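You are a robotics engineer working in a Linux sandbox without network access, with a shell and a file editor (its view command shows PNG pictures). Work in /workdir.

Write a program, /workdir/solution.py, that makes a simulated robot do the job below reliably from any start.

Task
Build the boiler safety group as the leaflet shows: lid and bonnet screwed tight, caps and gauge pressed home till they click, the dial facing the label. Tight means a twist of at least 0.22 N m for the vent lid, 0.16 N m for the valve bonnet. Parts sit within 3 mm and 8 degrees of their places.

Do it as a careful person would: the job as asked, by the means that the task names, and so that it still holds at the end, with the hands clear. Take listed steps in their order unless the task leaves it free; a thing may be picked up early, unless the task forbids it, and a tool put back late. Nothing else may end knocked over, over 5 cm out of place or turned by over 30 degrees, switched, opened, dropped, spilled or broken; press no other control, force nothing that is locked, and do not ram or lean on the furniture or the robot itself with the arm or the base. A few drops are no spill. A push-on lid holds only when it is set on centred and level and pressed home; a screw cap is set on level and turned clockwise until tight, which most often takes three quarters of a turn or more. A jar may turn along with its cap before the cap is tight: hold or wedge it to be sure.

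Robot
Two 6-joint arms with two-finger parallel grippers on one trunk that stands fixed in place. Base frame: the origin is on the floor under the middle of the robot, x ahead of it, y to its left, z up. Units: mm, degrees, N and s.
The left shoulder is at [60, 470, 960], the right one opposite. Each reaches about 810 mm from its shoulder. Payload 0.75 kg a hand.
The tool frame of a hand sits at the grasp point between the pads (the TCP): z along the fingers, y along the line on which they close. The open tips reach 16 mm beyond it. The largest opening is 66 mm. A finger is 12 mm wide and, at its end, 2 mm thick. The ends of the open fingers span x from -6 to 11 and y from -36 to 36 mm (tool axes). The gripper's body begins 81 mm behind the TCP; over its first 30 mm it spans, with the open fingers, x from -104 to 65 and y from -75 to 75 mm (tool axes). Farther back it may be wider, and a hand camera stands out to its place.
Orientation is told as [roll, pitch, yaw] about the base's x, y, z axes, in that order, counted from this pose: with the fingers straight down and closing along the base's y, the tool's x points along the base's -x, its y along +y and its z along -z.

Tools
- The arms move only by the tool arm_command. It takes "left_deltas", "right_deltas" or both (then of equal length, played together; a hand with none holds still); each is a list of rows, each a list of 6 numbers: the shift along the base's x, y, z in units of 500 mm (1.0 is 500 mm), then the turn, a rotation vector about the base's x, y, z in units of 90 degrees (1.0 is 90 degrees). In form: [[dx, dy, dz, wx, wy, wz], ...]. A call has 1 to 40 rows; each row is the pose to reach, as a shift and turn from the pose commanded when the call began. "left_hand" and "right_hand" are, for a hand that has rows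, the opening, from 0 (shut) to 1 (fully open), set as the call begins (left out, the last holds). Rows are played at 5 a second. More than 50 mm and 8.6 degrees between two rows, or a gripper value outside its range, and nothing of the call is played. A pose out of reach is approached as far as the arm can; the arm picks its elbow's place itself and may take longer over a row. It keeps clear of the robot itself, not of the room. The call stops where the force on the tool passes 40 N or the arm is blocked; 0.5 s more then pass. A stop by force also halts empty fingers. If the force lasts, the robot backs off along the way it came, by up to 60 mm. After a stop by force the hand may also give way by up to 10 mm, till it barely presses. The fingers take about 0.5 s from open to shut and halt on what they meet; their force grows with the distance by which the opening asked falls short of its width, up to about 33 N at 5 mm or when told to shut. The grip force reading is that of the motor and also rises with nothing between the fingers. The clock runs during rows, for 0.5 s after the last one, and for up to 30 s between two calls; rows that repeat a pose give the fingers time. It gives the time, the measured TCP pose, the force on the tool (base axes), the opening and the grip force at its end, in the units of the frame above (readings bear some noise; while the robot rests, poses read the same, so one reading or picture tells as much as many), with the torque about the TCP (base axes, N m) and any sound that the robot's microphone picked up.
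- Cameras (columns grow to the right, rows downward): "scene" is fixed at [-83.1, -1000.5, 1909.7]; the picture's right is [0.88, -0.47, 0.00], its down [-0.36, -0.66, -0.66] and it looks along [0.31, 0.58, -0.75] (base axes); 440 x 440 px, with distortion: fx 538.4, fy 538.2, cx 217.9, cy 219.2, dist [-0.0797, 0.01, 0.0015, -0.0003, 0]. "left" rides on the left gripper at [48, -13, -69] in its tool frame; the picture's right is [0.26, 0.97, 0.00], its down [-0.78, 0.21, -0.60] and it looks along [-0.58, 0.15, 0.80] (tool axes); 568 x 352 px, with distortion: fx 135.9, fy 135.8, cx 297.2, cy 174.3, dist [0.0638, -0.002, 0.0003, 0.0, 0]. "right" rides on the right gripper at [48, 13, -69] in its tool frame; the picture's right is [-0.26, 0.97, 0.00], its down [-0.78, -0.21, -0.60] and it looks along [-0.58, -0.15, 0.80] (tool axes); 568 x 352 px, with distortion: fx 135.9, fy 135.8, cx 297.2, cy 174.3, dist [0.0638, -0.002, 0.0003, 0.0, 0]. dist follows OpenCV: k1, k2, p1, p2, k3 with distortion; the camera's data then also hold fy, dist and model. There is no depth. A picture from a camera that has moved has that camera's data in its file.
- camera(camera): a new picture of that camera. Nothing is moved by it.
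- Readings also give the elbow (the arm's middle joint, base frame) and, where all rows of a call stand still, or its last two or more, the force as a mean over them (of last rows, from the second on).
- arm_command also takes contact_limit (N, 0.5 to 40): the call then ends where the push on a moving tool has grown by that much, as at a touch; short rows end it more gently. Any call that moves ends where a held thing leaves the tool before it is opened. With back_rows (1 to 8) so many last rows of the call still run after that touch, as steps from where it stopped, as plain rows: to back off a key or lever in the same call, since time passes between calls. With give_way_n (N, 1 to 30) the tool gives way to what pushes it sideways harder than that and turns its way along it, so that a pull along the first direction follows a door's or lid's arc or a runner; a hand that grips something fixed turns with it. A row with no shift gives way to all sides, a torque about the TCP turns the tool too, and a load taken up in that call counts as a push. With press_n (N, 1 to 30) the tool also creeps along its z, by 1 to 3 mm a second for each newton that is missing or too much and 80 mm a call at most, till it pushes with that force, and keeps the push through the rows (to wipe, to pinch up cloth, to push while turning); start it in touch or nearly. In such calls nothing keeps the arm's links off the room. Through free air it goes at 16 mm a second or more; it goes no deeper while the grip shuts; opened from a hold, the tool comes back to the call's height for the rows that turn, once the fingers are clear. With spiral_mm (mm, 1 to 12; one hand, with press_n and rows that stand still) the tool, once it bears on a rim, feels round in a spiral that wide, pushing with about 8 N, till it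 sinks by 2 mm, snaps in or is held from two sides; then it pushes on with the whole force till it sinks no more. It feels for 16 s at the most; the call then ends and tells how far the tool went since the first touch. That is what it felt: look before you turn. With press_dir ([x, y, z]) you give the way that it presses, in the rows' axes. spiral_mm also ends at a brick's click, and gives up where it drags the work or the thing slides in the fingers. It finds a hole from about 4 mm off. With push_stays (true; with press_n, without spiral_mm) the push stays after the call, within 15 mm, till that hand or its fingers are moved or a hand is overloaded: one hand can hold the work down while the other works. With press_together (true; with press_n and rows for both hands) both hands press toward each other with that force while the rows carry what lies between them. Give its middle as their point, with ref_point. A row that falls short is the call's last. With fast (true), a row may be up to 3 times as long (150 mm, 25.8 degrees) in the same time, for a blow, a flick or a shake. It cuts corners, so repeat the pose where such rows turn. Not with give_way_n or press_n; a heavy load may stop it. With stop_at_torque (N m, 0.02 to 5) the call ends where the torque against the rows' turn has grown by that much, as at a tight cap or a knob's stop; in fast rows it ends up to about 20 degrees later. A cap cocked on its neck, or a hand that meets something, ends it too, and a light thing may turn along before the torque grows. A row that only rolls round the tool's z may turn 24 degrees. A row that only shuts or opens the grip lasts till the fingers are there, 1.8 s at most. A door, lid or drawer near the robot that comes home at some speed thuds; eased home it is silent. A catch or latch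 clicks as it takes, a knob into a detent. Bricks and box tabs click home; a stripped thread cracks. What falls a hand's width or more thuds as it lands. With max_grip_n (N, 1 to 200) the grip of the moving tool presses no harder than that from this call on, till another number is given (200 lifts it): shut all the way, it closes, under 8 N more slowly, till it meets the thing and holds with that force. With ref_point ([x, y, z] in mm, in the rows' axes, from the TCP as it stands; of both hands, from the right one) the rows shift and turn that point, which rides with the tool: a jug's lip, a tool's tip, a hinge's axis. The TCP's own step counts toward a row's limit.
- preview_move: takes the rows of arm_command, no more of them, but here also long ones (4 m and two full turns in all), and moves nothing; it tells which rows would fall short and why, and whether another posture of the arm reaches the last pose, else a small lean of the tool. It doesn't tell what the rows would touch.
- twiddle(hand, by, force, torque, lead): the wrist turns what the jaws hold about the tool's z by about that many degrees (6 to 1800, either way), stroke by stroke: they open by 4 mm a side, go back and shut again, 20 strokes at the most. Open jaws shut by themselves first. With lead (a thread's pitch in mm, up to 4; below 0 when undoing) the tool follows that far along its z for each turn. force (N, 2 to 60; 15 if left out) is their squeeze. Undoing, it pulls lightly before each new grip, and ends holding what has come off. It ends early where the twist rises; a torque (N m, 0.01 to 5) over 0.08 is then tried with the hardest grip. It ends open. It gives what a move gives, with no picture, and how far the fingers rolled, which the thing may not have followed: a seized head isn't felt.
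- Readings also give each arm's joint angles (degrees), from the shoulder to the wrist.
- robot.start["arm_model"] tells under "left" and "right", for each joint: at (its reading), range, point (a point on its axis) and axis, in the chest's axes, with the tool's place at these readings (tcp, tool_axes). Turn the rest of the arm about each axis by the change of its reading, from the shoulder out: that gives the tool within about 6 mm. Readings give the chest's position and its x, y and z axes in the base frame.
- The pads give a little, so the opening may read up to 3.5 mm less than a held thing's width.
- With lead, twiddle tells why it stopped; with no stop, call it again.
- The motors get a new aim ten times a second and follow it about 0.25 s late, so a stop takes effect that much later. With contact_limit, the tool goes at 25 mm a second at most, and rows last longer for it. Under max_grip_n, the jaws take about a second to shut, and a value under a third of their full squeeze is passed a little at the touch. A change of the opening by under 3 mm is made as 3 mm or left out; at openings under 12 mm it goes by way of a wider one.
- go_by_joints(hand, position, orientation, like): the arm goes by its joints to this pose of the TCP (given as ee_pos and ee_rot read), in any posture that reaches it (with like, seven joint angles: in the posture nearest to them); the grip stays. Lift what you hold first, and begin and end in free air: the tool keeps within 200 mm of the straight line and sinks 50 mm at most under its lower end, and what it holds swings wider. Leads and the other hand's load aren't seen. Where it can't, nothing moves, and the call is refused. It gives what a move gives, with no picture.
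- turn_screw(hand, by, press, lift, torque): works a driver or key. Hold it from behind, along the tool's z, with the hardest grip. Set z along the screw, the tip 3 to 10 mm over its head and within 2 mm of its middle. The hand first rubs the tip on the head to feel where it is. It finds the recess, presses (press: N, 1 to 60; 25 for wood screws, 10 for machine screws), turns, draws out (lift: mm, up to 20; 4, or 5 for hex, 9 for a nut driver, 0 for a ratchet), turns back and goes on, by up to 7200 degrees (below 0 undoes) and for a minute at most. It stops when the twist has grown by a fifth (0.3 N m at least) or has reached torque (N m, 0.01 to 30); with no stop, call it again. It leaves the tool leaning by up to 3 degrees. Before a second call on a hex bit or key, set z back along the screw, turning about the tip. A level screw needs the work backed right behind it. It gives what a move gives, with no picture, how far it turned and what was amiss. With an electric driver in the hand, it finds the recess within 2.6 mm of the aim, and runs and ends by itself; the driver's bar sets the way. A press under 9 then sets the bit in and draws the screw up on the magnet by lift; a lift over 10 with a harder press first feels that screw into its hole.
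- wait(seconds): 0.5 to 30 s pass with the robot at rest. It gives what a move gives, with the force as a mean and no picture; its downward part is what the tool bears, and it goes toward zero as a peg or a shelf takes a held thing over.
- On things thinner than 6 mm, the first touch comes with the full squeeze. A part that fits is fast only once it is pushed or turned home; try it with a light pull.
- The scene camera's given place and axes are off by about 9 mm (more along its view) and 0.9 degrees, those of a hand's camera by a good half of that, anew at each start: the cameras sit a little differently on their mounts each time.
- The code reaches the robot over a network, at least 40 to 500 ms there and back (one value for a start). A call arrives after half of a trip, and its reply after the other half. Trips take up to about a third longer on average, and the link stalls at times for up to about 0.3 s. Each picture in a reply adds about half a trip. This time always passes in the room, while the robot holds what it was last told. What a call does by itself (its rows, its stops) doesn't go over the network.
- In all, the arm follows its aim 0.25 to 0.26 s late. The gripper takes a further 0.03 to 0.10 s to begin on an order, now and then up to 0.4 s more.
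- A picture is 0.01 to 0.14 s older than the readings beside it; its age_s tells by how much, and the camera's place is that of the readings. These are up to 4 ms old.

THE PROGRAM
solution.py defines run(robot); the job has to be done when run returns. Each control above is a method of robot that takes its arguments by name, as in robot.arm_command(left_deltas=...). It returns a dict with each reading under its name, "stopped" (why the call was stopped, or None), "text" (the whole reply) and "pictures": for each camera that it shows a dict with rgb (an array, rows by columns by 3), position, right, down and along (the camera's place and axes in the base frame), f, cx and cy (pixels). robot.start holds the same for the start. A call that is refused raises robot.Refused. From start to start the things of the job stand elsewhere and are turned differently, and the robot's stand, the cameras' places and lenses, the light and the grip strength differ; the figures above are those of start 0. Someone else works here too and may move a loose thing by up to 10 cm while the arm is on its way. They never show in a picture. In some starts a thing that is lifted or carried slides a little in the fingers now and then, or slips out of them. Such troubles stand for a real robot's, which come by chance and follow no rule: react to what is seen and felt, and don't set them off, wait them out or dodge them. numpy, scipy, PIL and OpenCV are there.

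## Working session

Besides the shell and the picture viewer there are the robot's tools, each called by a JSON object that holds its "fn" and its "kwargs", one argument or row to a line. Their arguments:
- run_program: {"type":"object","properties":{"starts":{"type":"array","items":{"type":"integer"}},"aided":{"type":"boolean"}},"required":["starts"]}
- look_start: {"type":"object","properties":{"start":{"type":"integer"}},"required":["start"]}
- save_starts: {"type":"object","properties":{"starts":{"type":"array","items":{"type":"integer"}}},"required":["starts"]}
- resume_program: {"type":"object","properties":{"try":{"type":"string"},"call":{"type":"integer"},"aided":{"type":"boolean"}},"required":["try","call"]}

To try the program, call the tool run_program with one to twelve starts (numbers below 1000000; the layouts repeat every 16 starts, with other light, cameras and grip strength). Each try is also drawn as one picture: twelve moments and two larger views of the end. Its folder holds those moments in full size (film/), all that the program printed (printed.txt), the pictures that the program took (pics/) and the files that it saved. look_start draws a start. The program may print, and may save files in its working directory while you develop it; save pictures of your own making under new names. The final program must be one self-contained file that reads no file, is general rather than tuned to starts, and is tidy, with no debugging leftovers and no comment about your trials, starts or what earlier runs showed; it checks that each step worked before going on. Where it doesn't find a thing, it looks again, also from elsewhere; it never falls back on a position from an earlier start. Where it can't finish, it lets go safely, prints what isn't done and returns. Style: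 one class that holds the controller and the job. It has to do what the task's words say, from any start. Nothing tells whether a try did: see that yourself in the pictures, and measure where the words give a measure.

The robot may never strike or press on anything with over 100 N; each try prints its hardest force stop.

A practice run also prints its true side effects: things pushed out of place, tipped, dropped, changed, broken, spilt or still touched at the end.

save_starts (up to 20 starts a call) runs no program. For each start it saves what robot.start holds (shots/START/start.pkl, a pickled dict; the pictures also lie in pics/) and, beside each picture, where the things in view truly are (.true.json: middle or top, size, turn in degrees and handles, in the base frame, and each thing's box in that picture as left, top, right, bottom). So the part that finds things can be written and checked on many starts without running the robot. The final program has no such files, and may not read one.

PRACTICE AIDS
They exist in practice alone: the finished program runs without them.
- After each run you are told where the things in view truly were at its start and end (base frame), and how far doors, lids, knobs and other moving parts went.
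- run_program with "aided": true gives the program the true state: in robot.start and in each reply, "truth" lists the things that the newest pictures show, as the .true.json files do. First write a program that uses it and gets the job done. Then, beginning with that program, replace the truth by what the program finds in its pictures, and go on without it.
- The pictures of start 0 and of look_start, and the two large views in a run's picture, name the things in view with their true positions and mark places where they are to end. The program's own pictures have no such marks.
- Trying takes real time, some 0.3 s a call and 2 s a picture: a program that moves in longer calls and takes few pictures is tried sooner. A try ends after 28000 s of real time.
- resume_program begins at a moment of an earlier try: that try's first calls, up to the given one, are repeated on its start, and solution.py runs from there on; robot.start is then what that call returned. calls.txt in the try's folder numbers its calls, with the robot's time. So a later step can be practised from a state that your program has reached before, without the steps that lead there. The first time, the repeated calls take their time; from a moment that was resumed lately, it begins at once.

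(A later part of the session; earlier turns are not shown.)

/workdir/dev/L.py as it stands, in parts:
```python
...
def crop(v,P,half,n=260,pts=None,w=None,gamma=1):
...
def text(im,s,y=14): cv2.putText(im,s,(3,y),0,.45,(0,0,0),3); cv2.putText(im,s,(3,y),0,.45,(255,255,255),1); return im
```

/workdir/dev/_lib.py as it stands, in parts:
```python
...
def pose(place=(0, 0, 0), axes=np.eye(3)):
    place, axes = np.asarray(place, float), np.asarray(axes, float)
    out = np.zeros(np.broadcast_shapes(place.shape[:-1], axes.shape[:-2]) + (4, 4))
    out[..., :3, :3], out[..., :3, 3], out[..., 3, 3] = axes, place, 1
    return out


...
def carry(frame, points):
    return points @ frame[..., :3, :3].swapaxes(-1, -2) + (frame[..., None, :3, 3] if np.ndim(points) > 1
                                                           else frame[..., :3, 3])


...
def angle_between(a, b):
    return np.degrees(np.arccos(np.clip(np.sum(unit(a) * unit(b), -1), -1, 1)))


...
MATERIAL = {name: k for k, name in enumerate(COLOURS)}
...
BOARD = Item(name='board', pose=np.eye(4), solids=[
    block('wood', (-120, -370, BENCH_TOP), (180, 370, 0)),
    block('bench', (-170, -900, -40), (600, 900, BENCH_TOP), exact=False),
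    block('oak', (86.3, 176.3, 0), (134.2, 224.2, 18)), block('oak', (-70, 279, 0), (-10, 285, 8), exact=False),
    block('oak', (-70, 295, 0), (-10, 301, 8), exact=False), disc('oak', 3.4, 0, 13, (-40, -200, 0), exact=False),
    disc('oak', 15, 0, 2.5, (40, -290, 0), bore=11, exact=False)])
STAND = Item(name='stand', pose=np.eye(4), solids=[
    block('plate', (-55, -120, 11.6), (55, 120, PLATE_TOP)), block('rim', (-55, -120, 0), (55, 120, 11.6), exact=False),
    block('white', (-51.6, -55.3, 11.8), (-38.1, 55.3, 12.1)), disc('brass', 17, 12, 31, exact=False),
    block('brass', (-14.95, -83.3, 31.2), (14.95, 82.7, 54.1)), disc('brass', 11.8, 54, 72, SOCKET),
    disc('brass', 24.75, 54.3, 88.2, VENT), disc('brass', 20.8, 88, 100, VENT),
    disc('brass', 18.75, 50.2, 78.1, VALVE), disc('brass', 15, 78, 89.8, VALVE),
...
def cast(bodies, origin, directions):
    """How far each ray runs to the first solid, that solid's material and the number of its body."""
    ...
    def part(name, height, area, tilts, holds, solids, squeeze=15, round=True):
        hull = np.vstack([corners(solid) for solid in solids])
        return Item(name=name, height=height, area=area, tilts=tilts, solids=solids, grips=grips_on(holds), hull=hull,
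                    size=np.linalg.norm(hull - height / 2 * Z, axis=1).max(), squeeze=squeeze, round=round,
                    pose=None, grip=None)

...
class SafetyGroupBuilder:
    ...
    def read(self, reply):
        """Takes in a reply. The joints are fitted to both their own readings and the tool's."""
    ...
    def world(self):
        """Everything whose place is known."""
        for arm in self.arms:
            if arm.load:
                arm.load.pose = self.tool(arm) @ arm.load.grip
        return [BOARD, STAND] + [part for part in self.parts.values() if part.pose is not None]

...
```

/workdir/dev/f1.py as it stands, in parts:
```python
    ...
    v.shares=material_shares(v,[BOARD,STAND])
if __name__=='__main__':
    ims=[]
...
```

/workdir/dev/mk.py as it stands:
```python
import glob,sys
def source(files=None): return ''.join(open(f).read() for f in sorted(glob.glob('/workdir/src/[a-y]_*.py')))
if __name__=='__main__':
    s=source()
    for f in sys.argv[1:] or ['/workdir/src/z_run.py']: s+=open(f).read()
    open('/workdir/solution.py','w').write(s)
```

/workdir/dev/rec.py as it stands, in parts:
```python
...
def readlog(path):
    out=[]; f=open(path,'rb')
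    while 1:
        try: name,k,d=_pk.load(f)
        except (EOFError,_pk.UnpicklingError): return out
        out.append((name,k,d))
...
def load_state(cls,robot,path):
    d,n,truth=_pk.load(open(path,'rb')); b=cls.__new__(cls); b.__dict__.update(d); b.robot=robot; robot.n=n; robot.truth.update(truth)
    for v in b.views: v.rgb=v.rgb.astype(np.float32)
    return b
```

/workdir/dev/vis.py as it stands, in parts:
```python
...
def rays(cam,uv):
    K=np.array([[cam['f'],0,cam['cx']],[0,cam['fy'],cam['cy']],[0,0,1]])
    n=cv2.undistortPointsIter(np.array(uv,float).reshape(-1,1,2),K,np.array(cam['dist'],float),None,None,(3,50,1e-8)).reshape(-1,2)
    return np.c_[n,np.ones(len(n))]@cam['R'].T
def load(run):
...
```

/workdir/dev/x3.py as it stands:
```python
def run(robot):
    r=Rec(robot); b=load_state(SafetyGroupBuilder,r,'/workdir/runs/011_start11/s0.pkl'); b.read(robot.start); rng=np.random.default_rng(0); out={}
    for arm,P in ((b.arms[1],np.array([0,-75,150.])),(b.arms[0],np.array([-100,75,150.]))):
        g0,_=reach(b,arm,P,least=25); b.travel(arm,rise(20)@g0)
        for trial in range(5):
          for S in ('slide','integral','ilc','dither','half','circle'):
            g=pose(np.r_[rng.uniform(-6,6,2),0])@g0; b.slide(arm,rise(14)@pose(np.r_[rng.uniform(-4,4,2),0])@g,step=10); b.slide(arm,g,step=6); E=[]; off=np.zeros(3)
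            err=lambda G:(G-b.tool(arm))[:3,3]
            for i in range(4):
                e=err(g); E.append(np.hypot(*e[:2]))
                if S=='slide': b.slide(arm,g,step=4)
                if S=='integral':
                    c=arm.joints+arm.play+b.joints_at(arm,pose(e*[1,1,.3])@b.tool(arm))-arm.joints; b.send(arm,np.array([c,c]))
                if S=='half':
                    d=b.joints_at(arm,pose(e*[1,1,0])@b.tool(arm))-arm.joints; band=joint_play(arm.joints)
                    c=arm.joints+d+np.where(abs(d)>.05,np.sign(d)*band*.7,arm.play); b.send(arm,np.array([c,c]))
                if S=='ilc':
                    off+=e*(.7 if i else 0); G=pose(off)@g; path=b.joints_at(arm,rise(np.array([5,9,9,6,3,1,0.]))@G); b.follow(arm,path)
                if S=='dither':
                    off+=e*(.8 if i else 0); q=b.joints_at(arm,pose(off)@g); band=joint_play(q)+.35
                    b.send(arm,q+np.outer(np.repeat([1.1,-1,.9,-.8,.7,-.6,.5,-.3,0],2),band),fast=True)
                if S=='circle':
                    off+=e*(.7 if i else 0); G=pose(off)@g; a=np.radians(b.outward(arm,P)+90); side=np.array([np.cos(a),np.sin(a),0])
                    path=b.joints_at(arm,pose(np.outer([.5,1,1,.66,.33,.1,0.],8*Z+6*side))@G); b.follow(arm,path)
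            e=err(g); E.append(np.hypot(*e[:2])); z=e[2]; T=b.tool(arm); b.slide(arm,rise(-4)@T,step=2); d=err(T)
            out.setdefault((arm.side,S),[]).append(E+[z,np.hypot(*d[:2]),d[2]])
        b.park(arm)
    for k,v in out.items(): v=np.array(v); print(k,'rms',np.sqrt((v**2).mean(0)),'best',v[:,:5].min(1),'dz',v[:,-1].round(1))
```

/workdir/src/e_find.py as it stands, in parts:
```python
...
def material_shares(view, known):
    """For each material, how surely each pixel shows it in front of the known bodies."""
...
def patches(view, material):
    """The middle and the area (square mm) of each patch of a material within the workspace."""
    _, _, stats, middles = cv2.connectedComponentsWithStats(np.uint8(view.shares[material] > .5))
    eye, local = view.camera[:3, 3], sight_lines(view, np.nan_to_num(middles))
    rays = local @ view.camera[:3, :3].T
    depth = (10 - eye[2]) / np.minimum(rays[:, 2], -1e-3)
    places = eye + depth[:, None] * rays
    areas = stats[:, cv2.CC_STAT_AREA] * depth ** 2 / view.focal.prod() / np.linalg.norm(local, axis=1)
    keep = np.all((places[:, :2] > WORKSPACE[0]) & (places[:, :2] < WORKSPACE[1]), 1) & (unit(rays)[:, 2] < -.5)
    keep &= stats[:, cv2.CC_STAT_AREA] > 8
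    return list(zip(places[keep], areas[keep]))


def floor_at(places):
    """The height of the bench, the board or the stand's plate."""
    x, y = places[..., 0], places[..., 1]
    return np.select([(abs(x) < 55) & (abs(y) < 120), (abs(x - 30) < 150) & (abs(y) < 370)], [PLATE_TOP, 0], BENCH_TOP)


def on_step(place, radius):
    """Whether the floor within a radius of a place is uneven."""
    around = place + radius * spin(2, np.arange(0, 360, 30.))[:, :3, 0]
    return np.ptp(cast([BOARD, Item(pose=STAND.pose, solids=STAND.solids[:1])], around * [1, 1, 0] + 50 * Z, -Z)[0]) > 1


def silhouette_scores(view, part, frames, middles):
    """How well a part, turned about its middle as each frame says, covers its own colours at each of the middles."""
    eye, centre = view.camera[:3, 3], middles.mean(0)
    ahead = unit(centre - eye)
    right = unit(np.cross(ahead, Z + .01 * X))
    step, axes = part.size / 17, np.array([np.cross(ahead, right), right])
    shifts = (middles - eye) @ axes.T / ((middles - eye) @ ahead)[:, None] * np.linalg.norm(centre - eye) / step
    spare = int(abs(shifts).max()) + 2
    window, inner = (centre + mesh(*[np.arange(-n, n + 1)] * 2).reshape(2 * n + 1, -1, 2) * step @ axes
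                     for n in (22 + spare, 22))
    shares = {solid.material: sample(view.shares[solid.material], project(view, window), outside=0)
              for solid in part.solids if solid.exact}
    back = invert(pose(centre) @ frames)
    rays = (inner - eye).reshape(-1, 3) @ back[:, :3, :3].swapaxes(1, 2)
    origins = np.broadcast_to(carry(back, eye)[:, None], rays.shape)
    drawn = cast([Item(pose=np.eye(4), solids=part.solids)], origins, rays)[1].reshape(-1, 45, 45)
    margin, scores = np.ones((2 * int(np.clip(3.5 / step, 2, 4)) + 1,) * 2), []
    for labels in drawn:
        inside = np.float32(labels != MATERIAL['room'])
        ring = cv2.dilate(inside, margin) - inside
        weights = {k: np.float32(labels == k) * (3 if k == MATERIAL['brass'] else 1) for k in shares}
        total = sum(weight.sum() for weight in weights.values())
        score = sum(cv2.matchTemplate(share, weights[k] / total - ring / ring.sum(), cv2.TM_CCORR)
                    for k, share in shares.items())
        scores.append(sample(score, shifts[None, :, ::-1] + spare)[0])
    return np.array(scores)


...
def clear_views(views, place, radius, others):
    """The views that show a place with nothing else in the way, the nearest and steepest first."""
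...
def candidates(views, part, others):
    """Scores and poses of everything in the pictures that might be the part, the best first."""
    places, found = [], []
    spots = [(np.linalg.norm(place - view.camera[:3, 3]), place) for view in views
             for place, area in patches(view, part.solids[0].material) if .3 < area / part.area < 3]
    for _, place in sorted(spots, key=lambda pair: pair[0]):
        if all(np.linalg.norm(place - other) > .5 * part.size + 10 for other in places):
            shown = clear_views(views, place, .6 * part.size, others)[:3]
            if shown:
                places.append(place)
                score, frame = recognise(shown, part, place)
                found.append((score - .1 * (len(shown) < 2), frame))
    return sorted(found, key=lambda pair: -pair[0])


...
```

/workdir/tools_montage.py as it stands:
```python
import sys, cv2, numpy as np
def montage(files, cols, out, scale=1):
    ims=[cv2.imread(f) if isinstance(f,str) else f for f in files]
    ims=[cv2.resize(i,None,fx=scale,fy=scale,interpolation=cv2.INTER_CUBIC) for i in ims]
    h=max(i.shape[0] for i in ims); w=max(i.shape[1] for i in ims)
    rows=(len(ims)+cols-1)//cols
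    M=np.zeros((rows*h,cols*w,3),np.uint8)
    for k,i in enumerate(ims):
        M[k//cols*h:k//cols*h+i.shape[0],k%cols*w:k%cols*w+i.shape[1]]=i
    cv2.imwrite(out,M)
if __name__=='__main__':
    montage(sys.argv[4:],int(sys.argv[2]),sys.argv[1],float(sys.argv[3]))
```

{"fn": "run_program", "kwargs": {
  "starts": [0,1,4,5,8,9,13,14,15,10],
  "aided": true
}}

```text
start 0: the program ran to its end; ended at 79 s after 42 calls; force stops 0; side effects: none; picture: runs/022_start0/film.png
truly, at the start (base frame, mm): float middle [370.0, 66.0, 756.0], turned -63.0 degrees; fibre washer middle [433.0, 260.0, 741.0], turned -90.0 degrees; valve spindle middle [487.0, -189.0, 762.0], turned 68.0 degrees; spring middle [509.0, -363.0, 749.0], turned -57.0 degrees; spring collar middle [449.0, -236.0, 736.0], turned -134.0 degrees; vent lid middle [577.0, 312.0, 748.0], turned -179.0 degrees; vent cap middle [489.0, 331.0, 739.0], turned 165.0 degrees; valve bonnet middle [621.0, -197.0, 750.0], turned 157.0 degrees; valve cap middle [361.0, -185.0, 741.0], turned -112.0 degrees; pressure gauge middle [638.0, -96.0, 744.0], turned 93.0 degrees; safety group stand middle [473.0, -30.0, 782.0], turned -90.0 degrees; safety group kit board middle [503.0, -30.0, 735.0], turned -90.0 degrees
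truly, at the end (base frame, mm): float middle [370.0, 66.0, 756.0], turned -63.0 degrees; fibre washer middle [433.0, 260.0, 741.0], turned -90.0 degrees; valve spindle middle [487.0, -189.0, 762.0], turned 68.0 degrees; spring middle [509.0, -363.0, 749.0], turned -57.0 degrees; spring collar middle [449.0, -236.0, 736.0], turned -134.0 degrees; vent lid middle [577.0, 312.0, 748.0], turned -179.0 degrees; vent cap middle [489.0, 331.0, 739.0], turned 165.0 degrees; valve bonnet middle [621.0, -197.0, 750.0], turned 157.0 degrees; valve cap middle [361.0, -185.0, 741.0], turned -112.0 degrees; blue thermometer middle [598.0, 474.0, 743.0], turned -90.0 degrees; red thermometer middle [598.0, 546.0, 743.0], turned -90.0 degrees; air vent middle [660.0, 474.0, 762.0], turned -90.0 degrees; square parts block middle [629.0, 510.0, 733.0], turned -90.0 degrees; blue valve cap middle [583.0, 615.0, 735.0], turned -90.0 degrees; air vent middle [660.0, 546.0, 762.0], turned -90.0 degrees
STATE s0 call 20 t 41.4
STATE s1 call 42 t 79.0

start 1: the program ran to its end; ended at 72 s after 42 calls; force stops 0; side effects: none; picture: runs/022_start1/film.png
truly, at the start (base frame, mm): float middle [386.0, 137.0, 744.0], turned 156.0 degrees; fibre washer middle [483.0, 260.0, 741.0], turned -90.0 degrees; valve spindle middle [385.0, -152.0, 750.0], turned 61.0 degrees; spring middle [594.0, -265.0, 749.0], turned -88.0 degrees; spring collar middle [408.0, -106.0, 736.0], turned -147.0 degrees; vent lid middle [677.0, 247.0, 748.0], turned 136.0 degrees; vent cap middle [583.0, 351.0, 727.0], turned 59.0 degrees; valve bonnet middle [661.0, -132.0, 750.0], turned -75.0 degrees; valve cap middle [466.0, -272.0, 741.0], turned 38.0 degrees; pressure gauge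 middle [675.0, 147.0, 744.0], turned 121.0 degrees; safety group stand middle [523.0, -30.0, 782.0], turned -90.0 degrees; safety group kit board middle [553.0, -30.0, 735.0], turned -90.0 degrees
truly, at the end (base frame, mm): float middle [386.0, 137.0, 744.0], turned 156.0 degrees; fibre washer middle [483.0, 260.0, 741.0], turned -90.0 degrees; valve spindle middle [385.0, -152.0, 750.0], turned 61.0 degrees; spring middle [594.0, -265.0, 749.0], turned -88.0 degrees; spring collar middle [408.0, -106.0, 736.0], turned -147.0 degrees; vent lid middle [677.0, 247.0, 748.0], turned 136.0 degrees; vent cap middle [583.0, 351.0, 727.0], turned 59.0 degrees; valve cap middle [466.0, -272.0, 741.0], turned 38.0 degrees; pressure gauge middle [675.0, 147.0, 744.0], turned 121.0 degrees; blue thermometer middle [648.0, 474.0, 743.0], turned -90.0 degrees; red thermometer middle [648.0, 546.0, 743.0], turned -90.0 degrees; blue valve cap middle [633.0, 615.0, 735.0], turned -90.0 degrees
STATE s0 call 20 t 39.1
STATE s1 call 42 t 71.8

start 4: the program ran to its end; ended at 72 s after 46 calls; force stops 0; side effects: none; picture: runs/022_start4/film.png
truly, at the start (base frame, mm): float middle [354.0, 27.0, 756.0], turned -65.0 degrees; fibre washer middle [433.0, 310.0, 741.0], turned -90.0 degrees; valve spindle middle [506.0, -151.0, 762.0], turned -158.0 degrees; spring middle [376.0, 122.0, 749.0], turned -143.0 degrees; spring collar middle [329.0, -109.0, 725.0], turned -61.0 degrees; vent lid middle [569.0, 351.0, 748.0], turned -124.0 degrees; vent cap middle [452.0, 380.0, 739.0], turned 88.0 degrees; valve bonnet middle [636.0, -103.0, 750.0], turned -169.0 degrees; valve cap middle [409.0, -327.0, 741.0], turned 90.0 degrees; pressure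 gauge middle [577.0, 74.0, 744.0], turned -114.0 degrees; safety group stand middle [473.0, 20.0, 782.0], turned -90.0 degrees; safety group kit board middle [503.0, 20.0, 735.0], turned -90.0 degrees
truly, at the end (base frame, mm): float middle [354.0, 27.0, 756.0], turned -65.0 degrees; fibre washer middle [433.0, 310.0, 741.0], turned -90.0 degrees; valve spindle middle [506.0, -151.0, 762.0], turned -158.0 degrees; spring middle [376.0, 122.0, 749.0], turned -143.0 degrees; spring collar middle [329.0, -109.0, 725.0], turned -61.0 degrees; vent lid middle [569.0, 351.0, 748.0], turned -124.0 degrees; vent cap middle [452.0, 380.0, 739.0], turned 88.0 degrees; valve cap middle [409.0, -327.0, 741.0], turned 90.0 degrees; blue thermometer middle [598.0, 524.0, 743.0], turned -90.0 degrees; red thermometer middle [598.0, 596.0, 743.0], turned -90.0 degrees; air vent middle [660.0, 524.0, 762.0], turned -90.0 degrees; square parts block middle [629.0, 560.0, 733.0], turned -90.0 degrees; blue valve cap middle [583.0, 665.0, 735.0], turned -90.0 degrees; air vent middle [660.0, 596.0, 762.0], turned -90.0 degrees
STATE s0 call 24 t 40.8
STATE s1 call 46 t 71.8

start 5: the program ran to its end; ended at 69 s after 42 calls; force stops 0; side effects: none; picture: runs/022_start5/film.png
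truly, at the start (base frame, mm): float middle [509.0, 287.0, 756.0], turned 73.0 degrees; fibre washer middle [433.0, 310.0, 741.0], turned -90.0 degrees; valve spindle middle [546.0, -126.0, 762.0], turned 28.0 degrees; spring middle [382.0, -127.0, 749.0], turned 61.0 degrees; spring collar middle [388.0, -279.0, 736.0], turned 167.0 degrees; vent lid middle [612.0, 161.0, 748.0], turned -145.0 degrees; vent cap middle [341.0, 9.0, 727.0], turned 128.0 degrees; valve bonnet middle [561.0, -481.0, 738.0], turned -117.0 degrees; valve cap middle [381.0, -211.0, 741.0], turned 68.0 degrees; pressure gauge middle [632.0, 52.0, 744.0], turned 83.0 degrees; safety group stand middle [473.0, 20.0, 782.0], turned -90.0 degrees; safety group kit board middle [503.0, 20.0, 735.0], turned -90.0 degrees; leaflet middle [806.0, 61.0, 853.0], turned -98.0 degrees
truly, at the end (base frame, mm): float middle [509.0, 287.0, 756.0], turned 73.0 degrees; fibre washer middle [433.0, 310.0, 741.0], turned -90.0 degrees; valve spindle middle [546.0, -126.0, 762.0], turned 28.0 degrees; spring middle [382.0, -127.0, 749.0], turned 61.0 degrees; spring collar middle [388.0, -279.0, 736.0], turned 167.0 degrees; vent lid middle [612.0, 161.0, 748.0], turned -145.0 degrees; vent cap middle [341.0, 9.0, 727.0], turned 128.0 degrees; valve bonnet middle [561.0, -481.0, 738.0], turned -117.0 degrees; valve cap middle [381.0, -211.0, 741.0], turned 68.0 degrees; pressure gauge middle [632.0, 52.0, 744.0], turned 83.0 degrees; blue thermometer middle [598.0, 524.0, 743.0], turned -90.0 degrees; red thermometer middle [598.0, 596.0, 743.0], turned -90.0 degrees; air vent middle [660.0, 524.0, 762.0], turned -90.0 degrees; square parts block middle [629.0, 560.0, 733.0], turned -90.0 degrees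; blue valve cap middle [583.0, 665.0, 735.0], turned -90.0 degrees; air vent middle [660.0, 596.0, 762.0], turned -90.0 degrees
STATE s0 call 20 t 36.6
STATE s1 call 42 t 68.5

start 8: the program ran to its end; ended at 65 s after 42 calls; force stops 0; side effects: none; picture: runs/022_start8/film.png
truly, at the start (base frame, mm): float middle [470.0, 535.0, 737.0], turned 2.0 degrees; fibre washer middle [433.0, 410.0, 741.0], turned -90.0 degrees; valve spindle middle [342.0, -6.0, 750.0], turned 66.0 degrees; spring middle [459.0, -100.0, 749.0], turned 149.0 degrees; spring collar middle [525.0, -25.0, 736.0], turned 82.0 degrees; vent lid middle [573.0, 451.0, 748.0], turned -153.0 degrees; vent cap middle [366.0, 299.0, 739.0], turned 10.0 degrees; valve bonnet middle [687.0, -211.0, 738.0], turned 15.0 degrees; valve cap middle [378.0, -223.0, 741.0], turned -14.0 degrees; pressure gauge middle [584.0, 285.0, 768.0], turned 165.0 degrees; safety group stand middle [473.0, 120.0, 782.0], turned -90.0 degrees; safety group kit board middle [503.0, 120.0, 735.0], turned -90.0 degrees
truly, at the end (base frame, mm): float middle [470.0, 535.0, 737.0], turned 2.0 degrees; fibre washer middle [433.0, 410.0, 741.0], turned -90.0 degrees; valve spindle middle [342.0, -6.0, 750.0], turned 66.0 degrees; vent lid middle [573.0, 451.0, 748.0], turned -153.0 degrees; vent cap middle [366.0, 299.0, 739.0], turned 10.0 degrees; valve bonnet middle [687.0, -211.0, 738.0], turned 15.0 degrees; valve cap middle [378.0, -223.0, 741.0], turned -14.0 degrees; pressure gauge middle [584.0, 285.0, 768.0], turned 165.0 degrees; blue thermometer middle [598.0, 624.0, 743.0], turned -90.0 degrees; safety group stand middle [473.0, 120.0, 782.0], turned -90.0 degrees
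STATE s0 call 20 t 34.9
STATE s1 call 42 t 65.2

start 9: the program ran to its end; ended at 74 s after 42 calls; force stops 0; side effects: none; picture: runs/022_start9/film.png
truly, at the start (base frame, mm): float middle [483.0, 223.0, 756.0], turned 17.0 degrees; fibre washer middle [383.0, 360.0, 741.0], turned -90.0 degrees; valve spindle middle [420.0, -116.0, 762.0], turned 45.0 degrees; spring middle [343.0, -254.0, 749.0], turned 1.0 degrees; spring collar middle [360.0, -161.0, 736.0], turned -87.0 degrees; vent lid middle [548.0, 431.0, 748.0], turned 59.0 degrees; vent cap middle [333.0, 181.0, 739.0], turned -108.0 degrees; valve bonnet middle [535.0, -125.0, 750.0], turned -172.0 degrees; valve cap middle [430.0, -266.0, 741.0], turned 38.0 degrees; pressure gauge middle [623.0, 309.0, 738.0], turned -2.0 degrees; safety group stand middle [423.0, 70.0, 782.0], turned -90.0 degrees; safety group kit board middle [453.0, 70.0, 735.0], turned -90.0 degrees
truly, at the end (base frame, mm): float middle [483.0, 223.0, 756.0], turned 17.0 degrees; fibre washer middle [383.0, 360.0, 741.0], turned -90.0 degrees; valve spindle middle [420.0, -116.0, 762.0], turned 45.0 degrees; spring middle [343.0, -254.0, 749.0], turned 1.0 degrees; spring collar middle [360.0, -161.0, 736.0], turned -87.0 degrees; vent lid middle [548.0, 431.0, 748.0], turned 59.0 degrees; vent cap middle [333.0, 181.0, 739.0], turned -108.0 degrees; valve bonnet middle [535.0, -125.0, 750.0], turned -172.0 degrees; valve cap middle [430.0, -266.0, 741.0], turned 38.0 degrees; pressure gauge middle [623.0, 309.0, 738.0], turned -2.0 degrees; blue thermometer middle [548.0, 574.0, 743.0], turned -90.0 degrees; air vent middle [610.0, 574.0, 762.0], turned -90.0 degrees; red thermometer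 middle [548.0, 646.0, 743.0], turned -90.0 degrees; square parts block middle [579.0, 610.0, 733.0], turned -90.0 degrees; air vent middle [610.0, 646.0, 762.0], turned -90.0 degrees
STATE s0 call 20 t 39.3
STATE s1 call 42 t 73.7

start 13: the program ran to its end; ended at 68 s after 42 calls; force stops 0; side effects: none; picture: runs/022_start13/film.png
truly, at the start (base frame, mm): float middle [361.0, 121.0, 736.0], turned -89.0 degrees; fibre washer middle [483.0, 360.0, 741.0], turned -90.0 degrees; valve spindle middle [428.0, -220.0, 762.0], turned 153.0 degrees; spring middle [442.0, -289.0, 749.0], turned -1.0 degrees; spring collar middle [410.0, 9.0, 736.0], turned -140.0 degrees; vent lid middle [670.0, 114.0, 748.0], turned -29.0 degrees; vent cap middle [498.0, 225.0, 739.0], turned 101.0 degrees; valve bonnet middle [671.0, -198.0, 750.0], turned 110.0 degrees; valve cap middle [419.0, -121.0, 741.0], turned -64.0 degrees; pressure gauge middle [610.0, 16.0, 747.0], turned 93.0 degrees; safety group stand middle [523.0, 70.0, 782.0], turned -90.0 degrees; safety group kit board middle [553.0, 70.0, 735.0], turned -90.0 degrees
truly, at the end (base frame, mm): float middle [361.0, 121.0, 736.0], turned -89.0 degrees; fibre washer middle [483.0, 360.0, 741.0], turned -90.0 degrees; valve spindle middle [428.0, -220.0, 762.0], turned 153.0 degrees; spring middle [442.0, -289.0, 749.0], turned -1.0 degrees; spring collar middle [410.0, 9.0, 736.0], turned -140.0 degrees; vent lid middle [670.0, 114.0, 748.0], turned -29.0 degrees; vent cap middle [498.0, 225.0, 739.0], turned 101.0 degrees; valve bonnet middle [671.0, -198.0, 750.0], turned 110.0 degrees; valve cap middle [419.0, -121.0, 741.0], turned -64.0 degrees; blue thermometer middle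 [648.0, 574.0, 743.0], turned -90.0 degrees
STATE s0 call 20 t 37.0
STATE s1 call 42 t 68.2

start 14: the program ran to its end; ended at 80 s after 42 calls; force stops 0; side effects: none; picture: runs/022_start14/film.png
truly, at the start (base frame, mm): float middle [513.0, 492.0, 736.0], turned -3.0 degrees; fibre washer middle [433.0, 360.0, 741.0], turned -90.0 degrees; valve spindle middle [358.0, 93.0, 762.0], turned 119.0 degrees; spring middle [389.0, -109.0, 749.0], turned -13.0 degrees; spring collar middle [431.0, -243.0, 736.0], turned -112.0 degrees; vent lid middle [601.0, 401.0, 748.0], turned -120.0 degrees; vent cap middle [379.0, 484.0, 728.0], turned 171.0 degrees; valve bonnet middle [612.0, -11.0, 750.0], turned 83.0 degrees; valve cap middle [342.0, -225.0, 736.0], turned 18.0 degrees; pressure gauge middle [573.0, 222.0, 744.0], turned 85.0 degrees; safety group stand middle [473.0, 70.0, 782.0], turned -90.0 degrees; safety group kit board middle [503.0, 70.0, 735.0], turned -90.0 degrees
truly, at the end (base frame, mm): float middle [513.0, 492.0, 736.0], turned -3.0 degrees; fibre washer middle [433.0, 360.0, 741.0], turned -90.0 degrees; valve spindle middle [358.0, 93.0, 762.0], turned 119.0 degrees; spring middle [389.0, -109.0, 749.0], turned -13.0 degrees; spring collar middle [431.0, -243.0, 736.0], turned -112.0 degrees; vent lid middle [601.0, 401.0, 748.0], turned -120.0 degrees; vent cap middle [379.0, 484.0, 728.0], turned 171.0 degrees; valve cap middle [342.0, -225.0, 736.0], turned 18.0 degrees; pressure gauge middle [573.0, 222.0, 744.0], turned 85.0 degrees; blue thermometer middle [598.0, 574.0, 743.0], turned -90.0 degrees; red thermometer middle [598.0, 646.0, 743.0], turned -90.0 degrees; air vent middle [660.0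, 574.0, 762.0], turned -90.0 degrees; square parts block middle [629.0, 610.0, 733.0], turned -90.0 degrees
STATE s0 call 20 t 42.2
STATE s1 call 42 t 79.7

start 15: the program ran to its end; ended at 74 s after 42 calls; force stops 0; side effects: none; picture: runs/022_start15/film.png
truly, at the start (base frame, mm): float middle [416.0, 173.0, 756.0], turned 89.0 degrees; fibre washer middle [483.0, 260.0, 741.0], turned -90.0 degrees; valve spindle middle [346.0, -97.0, 722.0], turned -37.0 degrees; spring middle [569.0, -381.0, 749.0], turned -31.0 degrees; spring collar middle [522.0, -208.0, 736.0], turned -59.0 degrees; vent lid middle [653.0, 231.0, 748.0], turned -147.0 degrees; vent cap middle [535.0, 245.0, 739.0], turned 140.0 degrees; valve bonnet middle [654.0, -190.0, 750.0], turned 152.0 degrees; valve cap middle [531.0, -279.0, 741.0], turned -14.0 degrees; pressure gauge middle [669.0, 132.0, 744.0], turned -28.0 degrees; safety group stand middle [523.0, -30.0, 782.0], turned -90.0 degrees; safety group kit board middle [553.0, -30.0, 735.0], turned -90.0 degrees
truly, at the end (base frame, mm): float middle [416.0, 173.0, 756.0], turned 89.0 degrees; fibre washer middle [483.0, 260.0, 741.0], turned -90.0 degrees; valve spindle middle [346.0, -97.0, 722.0], turned -37.0 degrees; spring middle [569.0, -381.0, 749.0], turned -31.0 degrees; spring collar middle [522.0, -208.0, 736.0], turned -59.0 degrees; vent lid middle [653.0, 231.0, 748.0], turned -147.0 degrees; vent cap middle [535.0, 245.0, 739.0], turned 140.0 degrees; valve bonnet middle [654.0, -190.0, 750.0], turned 152.0 degrees; valve cap middle [531.0, -279.0, 741.0], turned -14.0 degrees; pressure gauge middle [669.0, 132.0, 744.0], turned -28.0 degrees; blue thermometer middle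 [648.0, 474.0, 743.0], turned -90.0 degrees; red thermometer middle [648.0, 546.0, 743.0], turned -90.0 degrees
STATE s0 call 20 t 39.5
STATE s1 call 42 t 73.7

start 10: the program ran to its end; ended at 77 s after 42 calls; force stops 0; side effects: none; picture: runs/022_start10/film.png
truly, at the start (base frame, mm): float middle [548.0, 402.0, 756.0], turned 89.0 degrees; fibre washer middle [483.0, 410.0, 741.0], turned -90.0 degrees; valve spindle middle [437.0, 126.0, 762.0], turned 69.0 degrees; spring middle [539.0, -139.0, 749.0], turned 121.0 degrees; spring collar middle [543.0, -275.0, 725.0], turned -88.0 degrees; vent lid middle [664.0, 245.0, 748.0], turned -169.0 degrees; vent cap middle [404.0, 398.0, 739.0], turned 65.0 degrees; valve bonnet middle [692.0, 102.0, 749.0], turned 179.0 degrees; valve cap middle [527.0, -49.0, 741.0], turned 99.0 degrees; pressure gauge middle [690.0, 180.0, 744.0], turned 68.0 degrees; safety group stand middle [523.0, 120.0, 782.0], turned -90.0 degrees; safety group kit board middle [553.0, 120.0, 735.0], turned -90.0 degrees; blue thermometer middle [648.0, 624.0, 743.0], turned -90.0 degrees
truly, at the end (base frame, mm): float middle [548.0, 402.0, 756.0], turned 89.0 degrees; fibre washer middle [483.0, 410.0, 741.0], turned -90.0 degrees; valve spindle middle [437.0, 126.0, 762.0], turned 69.0 degrees; spring middle [539.0, -139.0, 749.0], turned 121.0 degrees; spring collar middle [543.0, -275.0, 725.0], turned -88.0 degrees; vent lid middle [664.0, 245.0, 748.0], turned -169.0 degrees; vent cap middle [404.0, 398.0, 739.0], turned 65.0 degrees; valve bonnet middle [692.0, 102.0, 749.0], turned 179.0 degrees; valve cap middle [527.0, -49.0, 741.0], turned 99.0 degrees; pressure gauge middle [690.0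, 180.0, 744.0], turned 68.0 degrees; safety group stand middle [523.0, 120.0, 782.0], turned -90.0 degrees
STATE s0 call 20 t 40.7
STATE s1 call 42 t 76.8
```

```bash
cd /workdir/dev; cat >> L.py <<'E'
exec(open('/workdir/dev/rec.py').read().replace("_pk.load(","_U("),globals())
class _Un(pickle.Unpickler):
    def find_class(s,m,n): return globals()[n] if m in('__main__','<run_path>','solution') else super().find_class(m,n)
def _U(f): return _Un(f).load()
class Dummy:
    class Refused(Exception): pass
    def __init__(s): s.truth={}
def state(path):
    return load_state(SafetyGroupBuilder,Dummy(),'/workdir/runs/'+path+'.pkl')
def tmid(b,name):
    T=b.robot.truth; return np.array(T[name]['centre'])-[*T['safety group stand']['centre'][:2],732]
E
cat > f3.py <<'E'
from L import *
ORDER=['fibre washer','valve cap','vent lid','pressure gauge','valve bonnet','float','valve spindle','spring','spring collar','vent cap']
for s in sys.argv[1:]:
    b=state(f'022_start{s}/s1'); t0=time.time(); out=[]
    V=b.views
    for v in V: v.rays=v.arm.rays.reshape(176,284,3); v.shares=material_shares(v,[BOARD,STAND])
    t1=time.time()
    for n in ORDER:
        p=b.parts[n]; C=candidates(V,p,b.world()[1:]); P=tmid(b,n)
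        if not C: out.append(f'{n[-7:]} NONE'); continue
        p.pose=C[0][1]; e=carry(p.pose,p.height/2*Z)-P; tilt=angle_between(p.pose[:3,2],Z); tt=b.robot.truth[n]['tilt']
        out.append(f"{n[-6:]} {C[0][0]:.2f}/{C[1][0] if len(C)>1 else 0:.2f}"+(f' ERR {e.round()}' if np.linalg.norm(e)>3.5 else '')+(f' TILT {tilt:.0f} {tt}' if abs(tilt-tt)>10 else ''))
    print(s,'%.0f+%.0f s'%(t1-t0,time.time()-t1),' | '.join(out),flush=True)
E
(python f3.py 0 1 4 5 8 > o1.txt &  python f3.py 9 13 14 15 10 > o2.txt; wait); cat o1.txt o2.txt
```

```text
0 5+9 s washer 0.29/0.23 | ve cap 0.78/0.00 | nt lid 0.84/0.24 |  gauge 0.65/0.44 | bonnet 0.65/0.22 | float 0.69/0.43 | pindle 0.73/0.47 | spring 0.63/0.29 | collar 0.77/0.51 | nt cap 0.66/0.26
1 5+10 s washer 0.48/0.11 ERR [ 1.  3. -2.] | ve cap 0.73/0.00 | nt lid 0.86/0.31 |  gauge 0.59/0.49 | bonnet 0.74/0.26 | float 0.65/0.44 ERR [-2.  1.  3.] | pindle 0.79/0.63 | spring 0.63/0.26 | collar 0.67/0.64 | nt cap 0.61/0.28 TILT 90 0
4 4+10 s washer 0.44/0.38 | ve cap 0.62/0.22 | nt lid 0.87/0.27 |  gauge 0.64/0.44 | bonnet 0.75/0.25 | float 0.59/0.43 | pindle 0.84/0.61 | spring 0.59/0.30 | collar 0.77/0.60 | nt cap 0.51/0.22
5 5+10 s washer 0.46/0.45 | ve cap 0.79/0.10 | nt lid 0.84/0.24 |  gauge 0.58/0.46 | bonnet 0.67/0.26 | float 0.73/0.71 | pindle 0.84/0.51 | spring 0.58/0.18 | collar 0.75/0.72 ERR [158. 153.   0.] | nt cap 0.66/0.25 ERR [ 2. -0.  4.] TILT 30 0
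8 5+11 s washer 0.54/0.14 | ve cap 0.74/0.10 | nt lid 0.85/0.00 |  gauge 0.62/0.44 | bonnet 0.74/0.54 | float 0.68/0.40 ERR [ 1.  3. -0.] | pindle 0.71/0.47 | spring 0.70/0.69 | collar 0.71/0.60 | nt cap 0.73/0.21
9 4+12 s washer 0.43/0.42 | ve cap 0.73/0.08 | nt lid 0.77/0.00 |  gauge 0.68/0.42 | bonnet 0.74/0.29 | float 0.69/0.65 | pindle 0.78/0.40 | spring 0.67/0.38 | collar 0.68/0.46 | nt cap 0.68/0.29
13 4+11 s washer 0.46/0.43 | ve cap 0.77/0.11 | nt lid 0.86/0.10 |  gauge 0.61/0.39 | bonnet 0.73/0.31 | float 0.74/0.41 ERR [0. 0. 4.] | pindle 0.72/0.55 | spring 0.58/0.26 | collar 0.70/0.14 TILT 30 0 | nt cap 0.76/0.18
14 4+9 s washer 0.54/0.10 | ve cap 0.77/0.01 | nt lid 0.86/0.62 |  gauge 0.59/0.43 | bonnet 0.71/0.26 | float 0.69/0.41 | pindle 0.80/0.37 | spring 0.67/0.27 | collar 0.67/0.64 ERR [-73. 335.   0.] | nt cap 0.66/0.15 TILT 0 90
15 4+9 s washer 0.31/0.09 | ve cap 0.78/0.00 | nt lid 0.84/0.18 |  gauge 0.67/0.47 | bonnet 0.71/0.27 | float 0.64/0.45 | pindle 0.54/0.51 ERR [ 175. -111.   40.] TILT 0 106 | spring 0.60/0.30 | collar 0.67/0.35 | nt cap 0.80/0.32
10 4+11 s washer 0.50/0.47 | ve cap 0.73/0.08 | nt lid 0.87/0.24 |  gauge 0.53/0.35 | bonnet 0.70/0.53 | float 0.77/0.72 | pindle 0.76/0.44 | spring 0.61/0.18 | collar 0.75/0.61 ERR [-106.  400.   12.] | nt cap 0.72/0.21
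numpy/_core/_methods.py:235: RuntimeWarning: invalid value encountered in subtract
  return um.subtract(
```

```bash
cd /workdir/dev; python - <<'E'
s=open('/workdir/src/e_find.py').read()
s=s.replace('''    drawn = cast([Item(pose=np.eye(4), solids=part.solids)], origins, rays)[1].reshape(-1, 45, 45)
''','''    drawn = cast([Item(pose=np.eye(4), solids=[solid]) for solid in part.solids], origins, rays)[2].reshape(-1, 45, 45)
    materials = np.array([solid.material for solid in part.solids] + [-1])
''')
s=s.replace('''        inside = np.float32(labels != MATERIAL['room'])
        ring = cv2.dilate(inside, margin) - inside
        weights = {k: np.float32(labels == k) * (3 if k == MATERIAL['brass'] else 1) for k in shares}
        total = sum(weight.sum() for weight in weights.values())
        score = sum(cv2.matchTemplate(share, weights[k] / total - ring / ring.sum(), cv2.TM_CCORR)
                    for k, share in shares.items())
''','''        inside = np.float32(labels >= 0)
        ring = cv2.dilate(inside, margin) - inside
        weight = inside / (1 + cv2.distanceTransform(np.uint8(inside), cv2.DIST_L2, 3).clip(1.5, 6)) ** 2
        score = sum(cv2.matchTemplate(share, weight * (materials[labels] == k) / weight.sum() - ring / ring.sum(), cv2.TM_CCORR)
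                    for k, share in shares.items())
''')
s=s.replace("    keep &= stats[:, cv2.CC_STAT_AREA] > 8\n","    keep &= (stats[:, cv2.CC_STAT_AREA] > 8) & ~np.all(places[:, :2] > (90, 465), 1)\n")
s=s.replace('''                found.append((score - .1 * (len(shown) < 2), frame))
''','''                if cast(others, carry(frame, part.height / 2 * Z) * [1, 1, 0] + 200 * Z, -Z)[0][0] > 199 - max(floor_at(place), 0) or not on_part(frame):
                    found.append((score - .1 * (len(shown) < 2), frame))
''').replace(" or not on_part(frame)","")
s=s.replace("np.ptp(cast([BOARD, Item(pose=STAND.pose, solids=STAND.solids[:1])], around * [1, 1, 0] + 50 * Z, -Z)[0]) > 1","np.ptp(floor_at(around)) > 1")
open('/workdir/src/e_find.py','w').write(s)
s=open('f3.py').read()
s=s.replace("""+(f' ERR""","""+(f' @{C[1][1][:3,3].round()}' if len(C)>1 and C[1][0]>C[0][0]-.1 else '')+(f' ERR""")
open('f3.py','w').write(s)
E
(python f3.py 0 1 4 5 8 > o1.txt &  sleep 1; python f3.py 9 13 14 15 10 > o2.txt; wait); cat o1.txt o2.txt
```

```text
0 5+7 s washer 0.29/0.23 @[-39. 300.   0.] | ve cap 0.69/0.00 | nt lid 0.78/0.14 |  gauge 0.58/0.32 | bonnet 0.58/0.00 | float 0.62/0.11 | pindle 0.67/0.37 | spring 0.52/0.21 | collar 0.65/0.03 | nt cap 0.51/0.17
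1 4+6 s washer 0.48/0.10 ERR [ 1.  3. -2.] | ve cap 0.57/0.00 | nt lid 0.80/0.20 |  gauge 0.49/0.31 | bonnet 0.68/0.09 | float 0.57/0.24 ERR [-2.  1.  3.] | pindle 0.75/0.57 | spring 0.47/0.17 | collar 0.62/0.34 | nt cap 0.48/0.12 TILT 90 0
4 3+5 s washer 0.44/0.37 @[-39. 292.   6.] | ve cap 0.45/0.09 | nt lid 0.82/0.16 |  gauge 0.56/0.31 | bonnet 0.69/0.08 | float 0.53/0.37 | pindle 0.78/0.54 | spring 0.51/0.23 | collar 0.70/0.49 | nt cap 0.41/0.13 ERR [-1.  2.  4.] TILT 30 0
5 4+5 s washer 0.45/0.44 @[-38. 292.   6.] | ve cap 0.67/0.08 | nt lid 0.77/0.15 |  gauge 0.51/0.29 | bonnet 0.55/0.16 | float 0.63/0.63 @[ 36. 268.   3.] | pindle 0.79/0.43 | spring 0.50/0.19 | collar 0.63/0.04 | nt cap 0.51/0.21 ERR [ 2. -1.  4.] TILT 30 0
8 4+7 s washer 0.54/0.14 | ve cap 0.59/0.09 | nt lid 0.72/0.00 |  gauge 0.49/0.31 | bonnet 0.61/0.45 | float 0.63/-0.10 ERR [ 1.  3. -0.] | pindle 0.69/0.41 | spring 0.62/0.59 @[ -14. -220.    2.] | collar 0.62/0.00 | nt cap 0.54/0.12 TILT 90 0
9 5+9 s washer 0.42/0.42 @[-41. 291.   9.] | ve cap 0.57/0.06 | nt lid 0.72/0.00 |  gauge 0.55/0.32 | bonnet 0.66/0.20 | float 0.61/0.56 @[ 60. 155.   3.] | pindle 0.73/0.30 | spring 0.53/0.27 | collar 0.60/0.34 | nt cap 0.50/0.23
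13 5+7 s washer 0.46/0.43 @[-40. 291.   9.] | ve cap 0.64/0.09 | nt lid 0.77/0.00 |  gauge 0.53/0.29 | bonnet 0.67/0.22 | float 0.67/0.00 ERR [0. 0. 4.] | pindle 0.65/0.47 | spring 0.48/0.18 | collar 0.62/0.00 TILT 30 0 | nt cap 0.62/0.16
14 3+4 s washer 0.54/0.10 | ve cap 0.65/-0.01 | nt lid 0.72/0.62 @[129. 332.   0.] |  gauge 0.51/0.31 ERR [-0.  1. -3.] | bonnet 0.62/0.00 | float 0.64/0.25 | pindle 0.74/0.27 | spring 0.55/0.25 | collar 0.46/0.00 | nt cap 0.49/0.11 TILT 0 90
15 3+6 s washer 0.31/0.09 | ve cap 0.61/0.00 | nt lid 0.76/0.14 |  gauge 0.55/0.33 | bonnet 0.62/0.20 | float 0.56/0.09 ERR [-1.  3.  3.] | pindle 0.45/0.33 ERR [ 175. -111.   40.] TILT 0 106 | spring 0.44/0.23 | collar 0.23/0.11 ERR [-178.  112.   -7.] TILT 90 0 | nt cap 0.63/0.22
10 4+7 s washer 0.49/0.47 @[-40. 290.   9.] | ve cap 0.55/0.07 | nt lid 0.79/0.14 |  gauge 0.45/0.29 | bonnet 0.60/0.41 | float 0.69/0.65 @[ 25. 281.   3.] | pindle 0.67/0.34 | spring 0.47/0.16 | collar 0.53/0.00 | nt cap 0.52/0.07 TILT 30 0
```

```bash
cd /workdir/dev; cat > t.py <<'E'
from L import *
rows=[]
for s,n,half in ((15,'valve spindle',50),(14,'vent cap',25),(14,'valve cap',35),(9,'pressure gauge',60),(13,'pressure gauge',60)):
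    b=state(f'022_start{s}/s1'); P=tmid(b,n); V=clear_views(b.views,P,8,[STAND])[:6]
    ims=[text(crop(v,P,half,230),'%d %d'%(s,np.linalg.norm(P-v.camera[:3,3]))) for v in V]; ims+=[ims[0]*0]*(6-len(ims)); rows.append(np.hstack(ims))
cv2.imwrite('/workdir/v/a.png',np.vstack(rows))
E
python t.py
```

```text
(no output)
```

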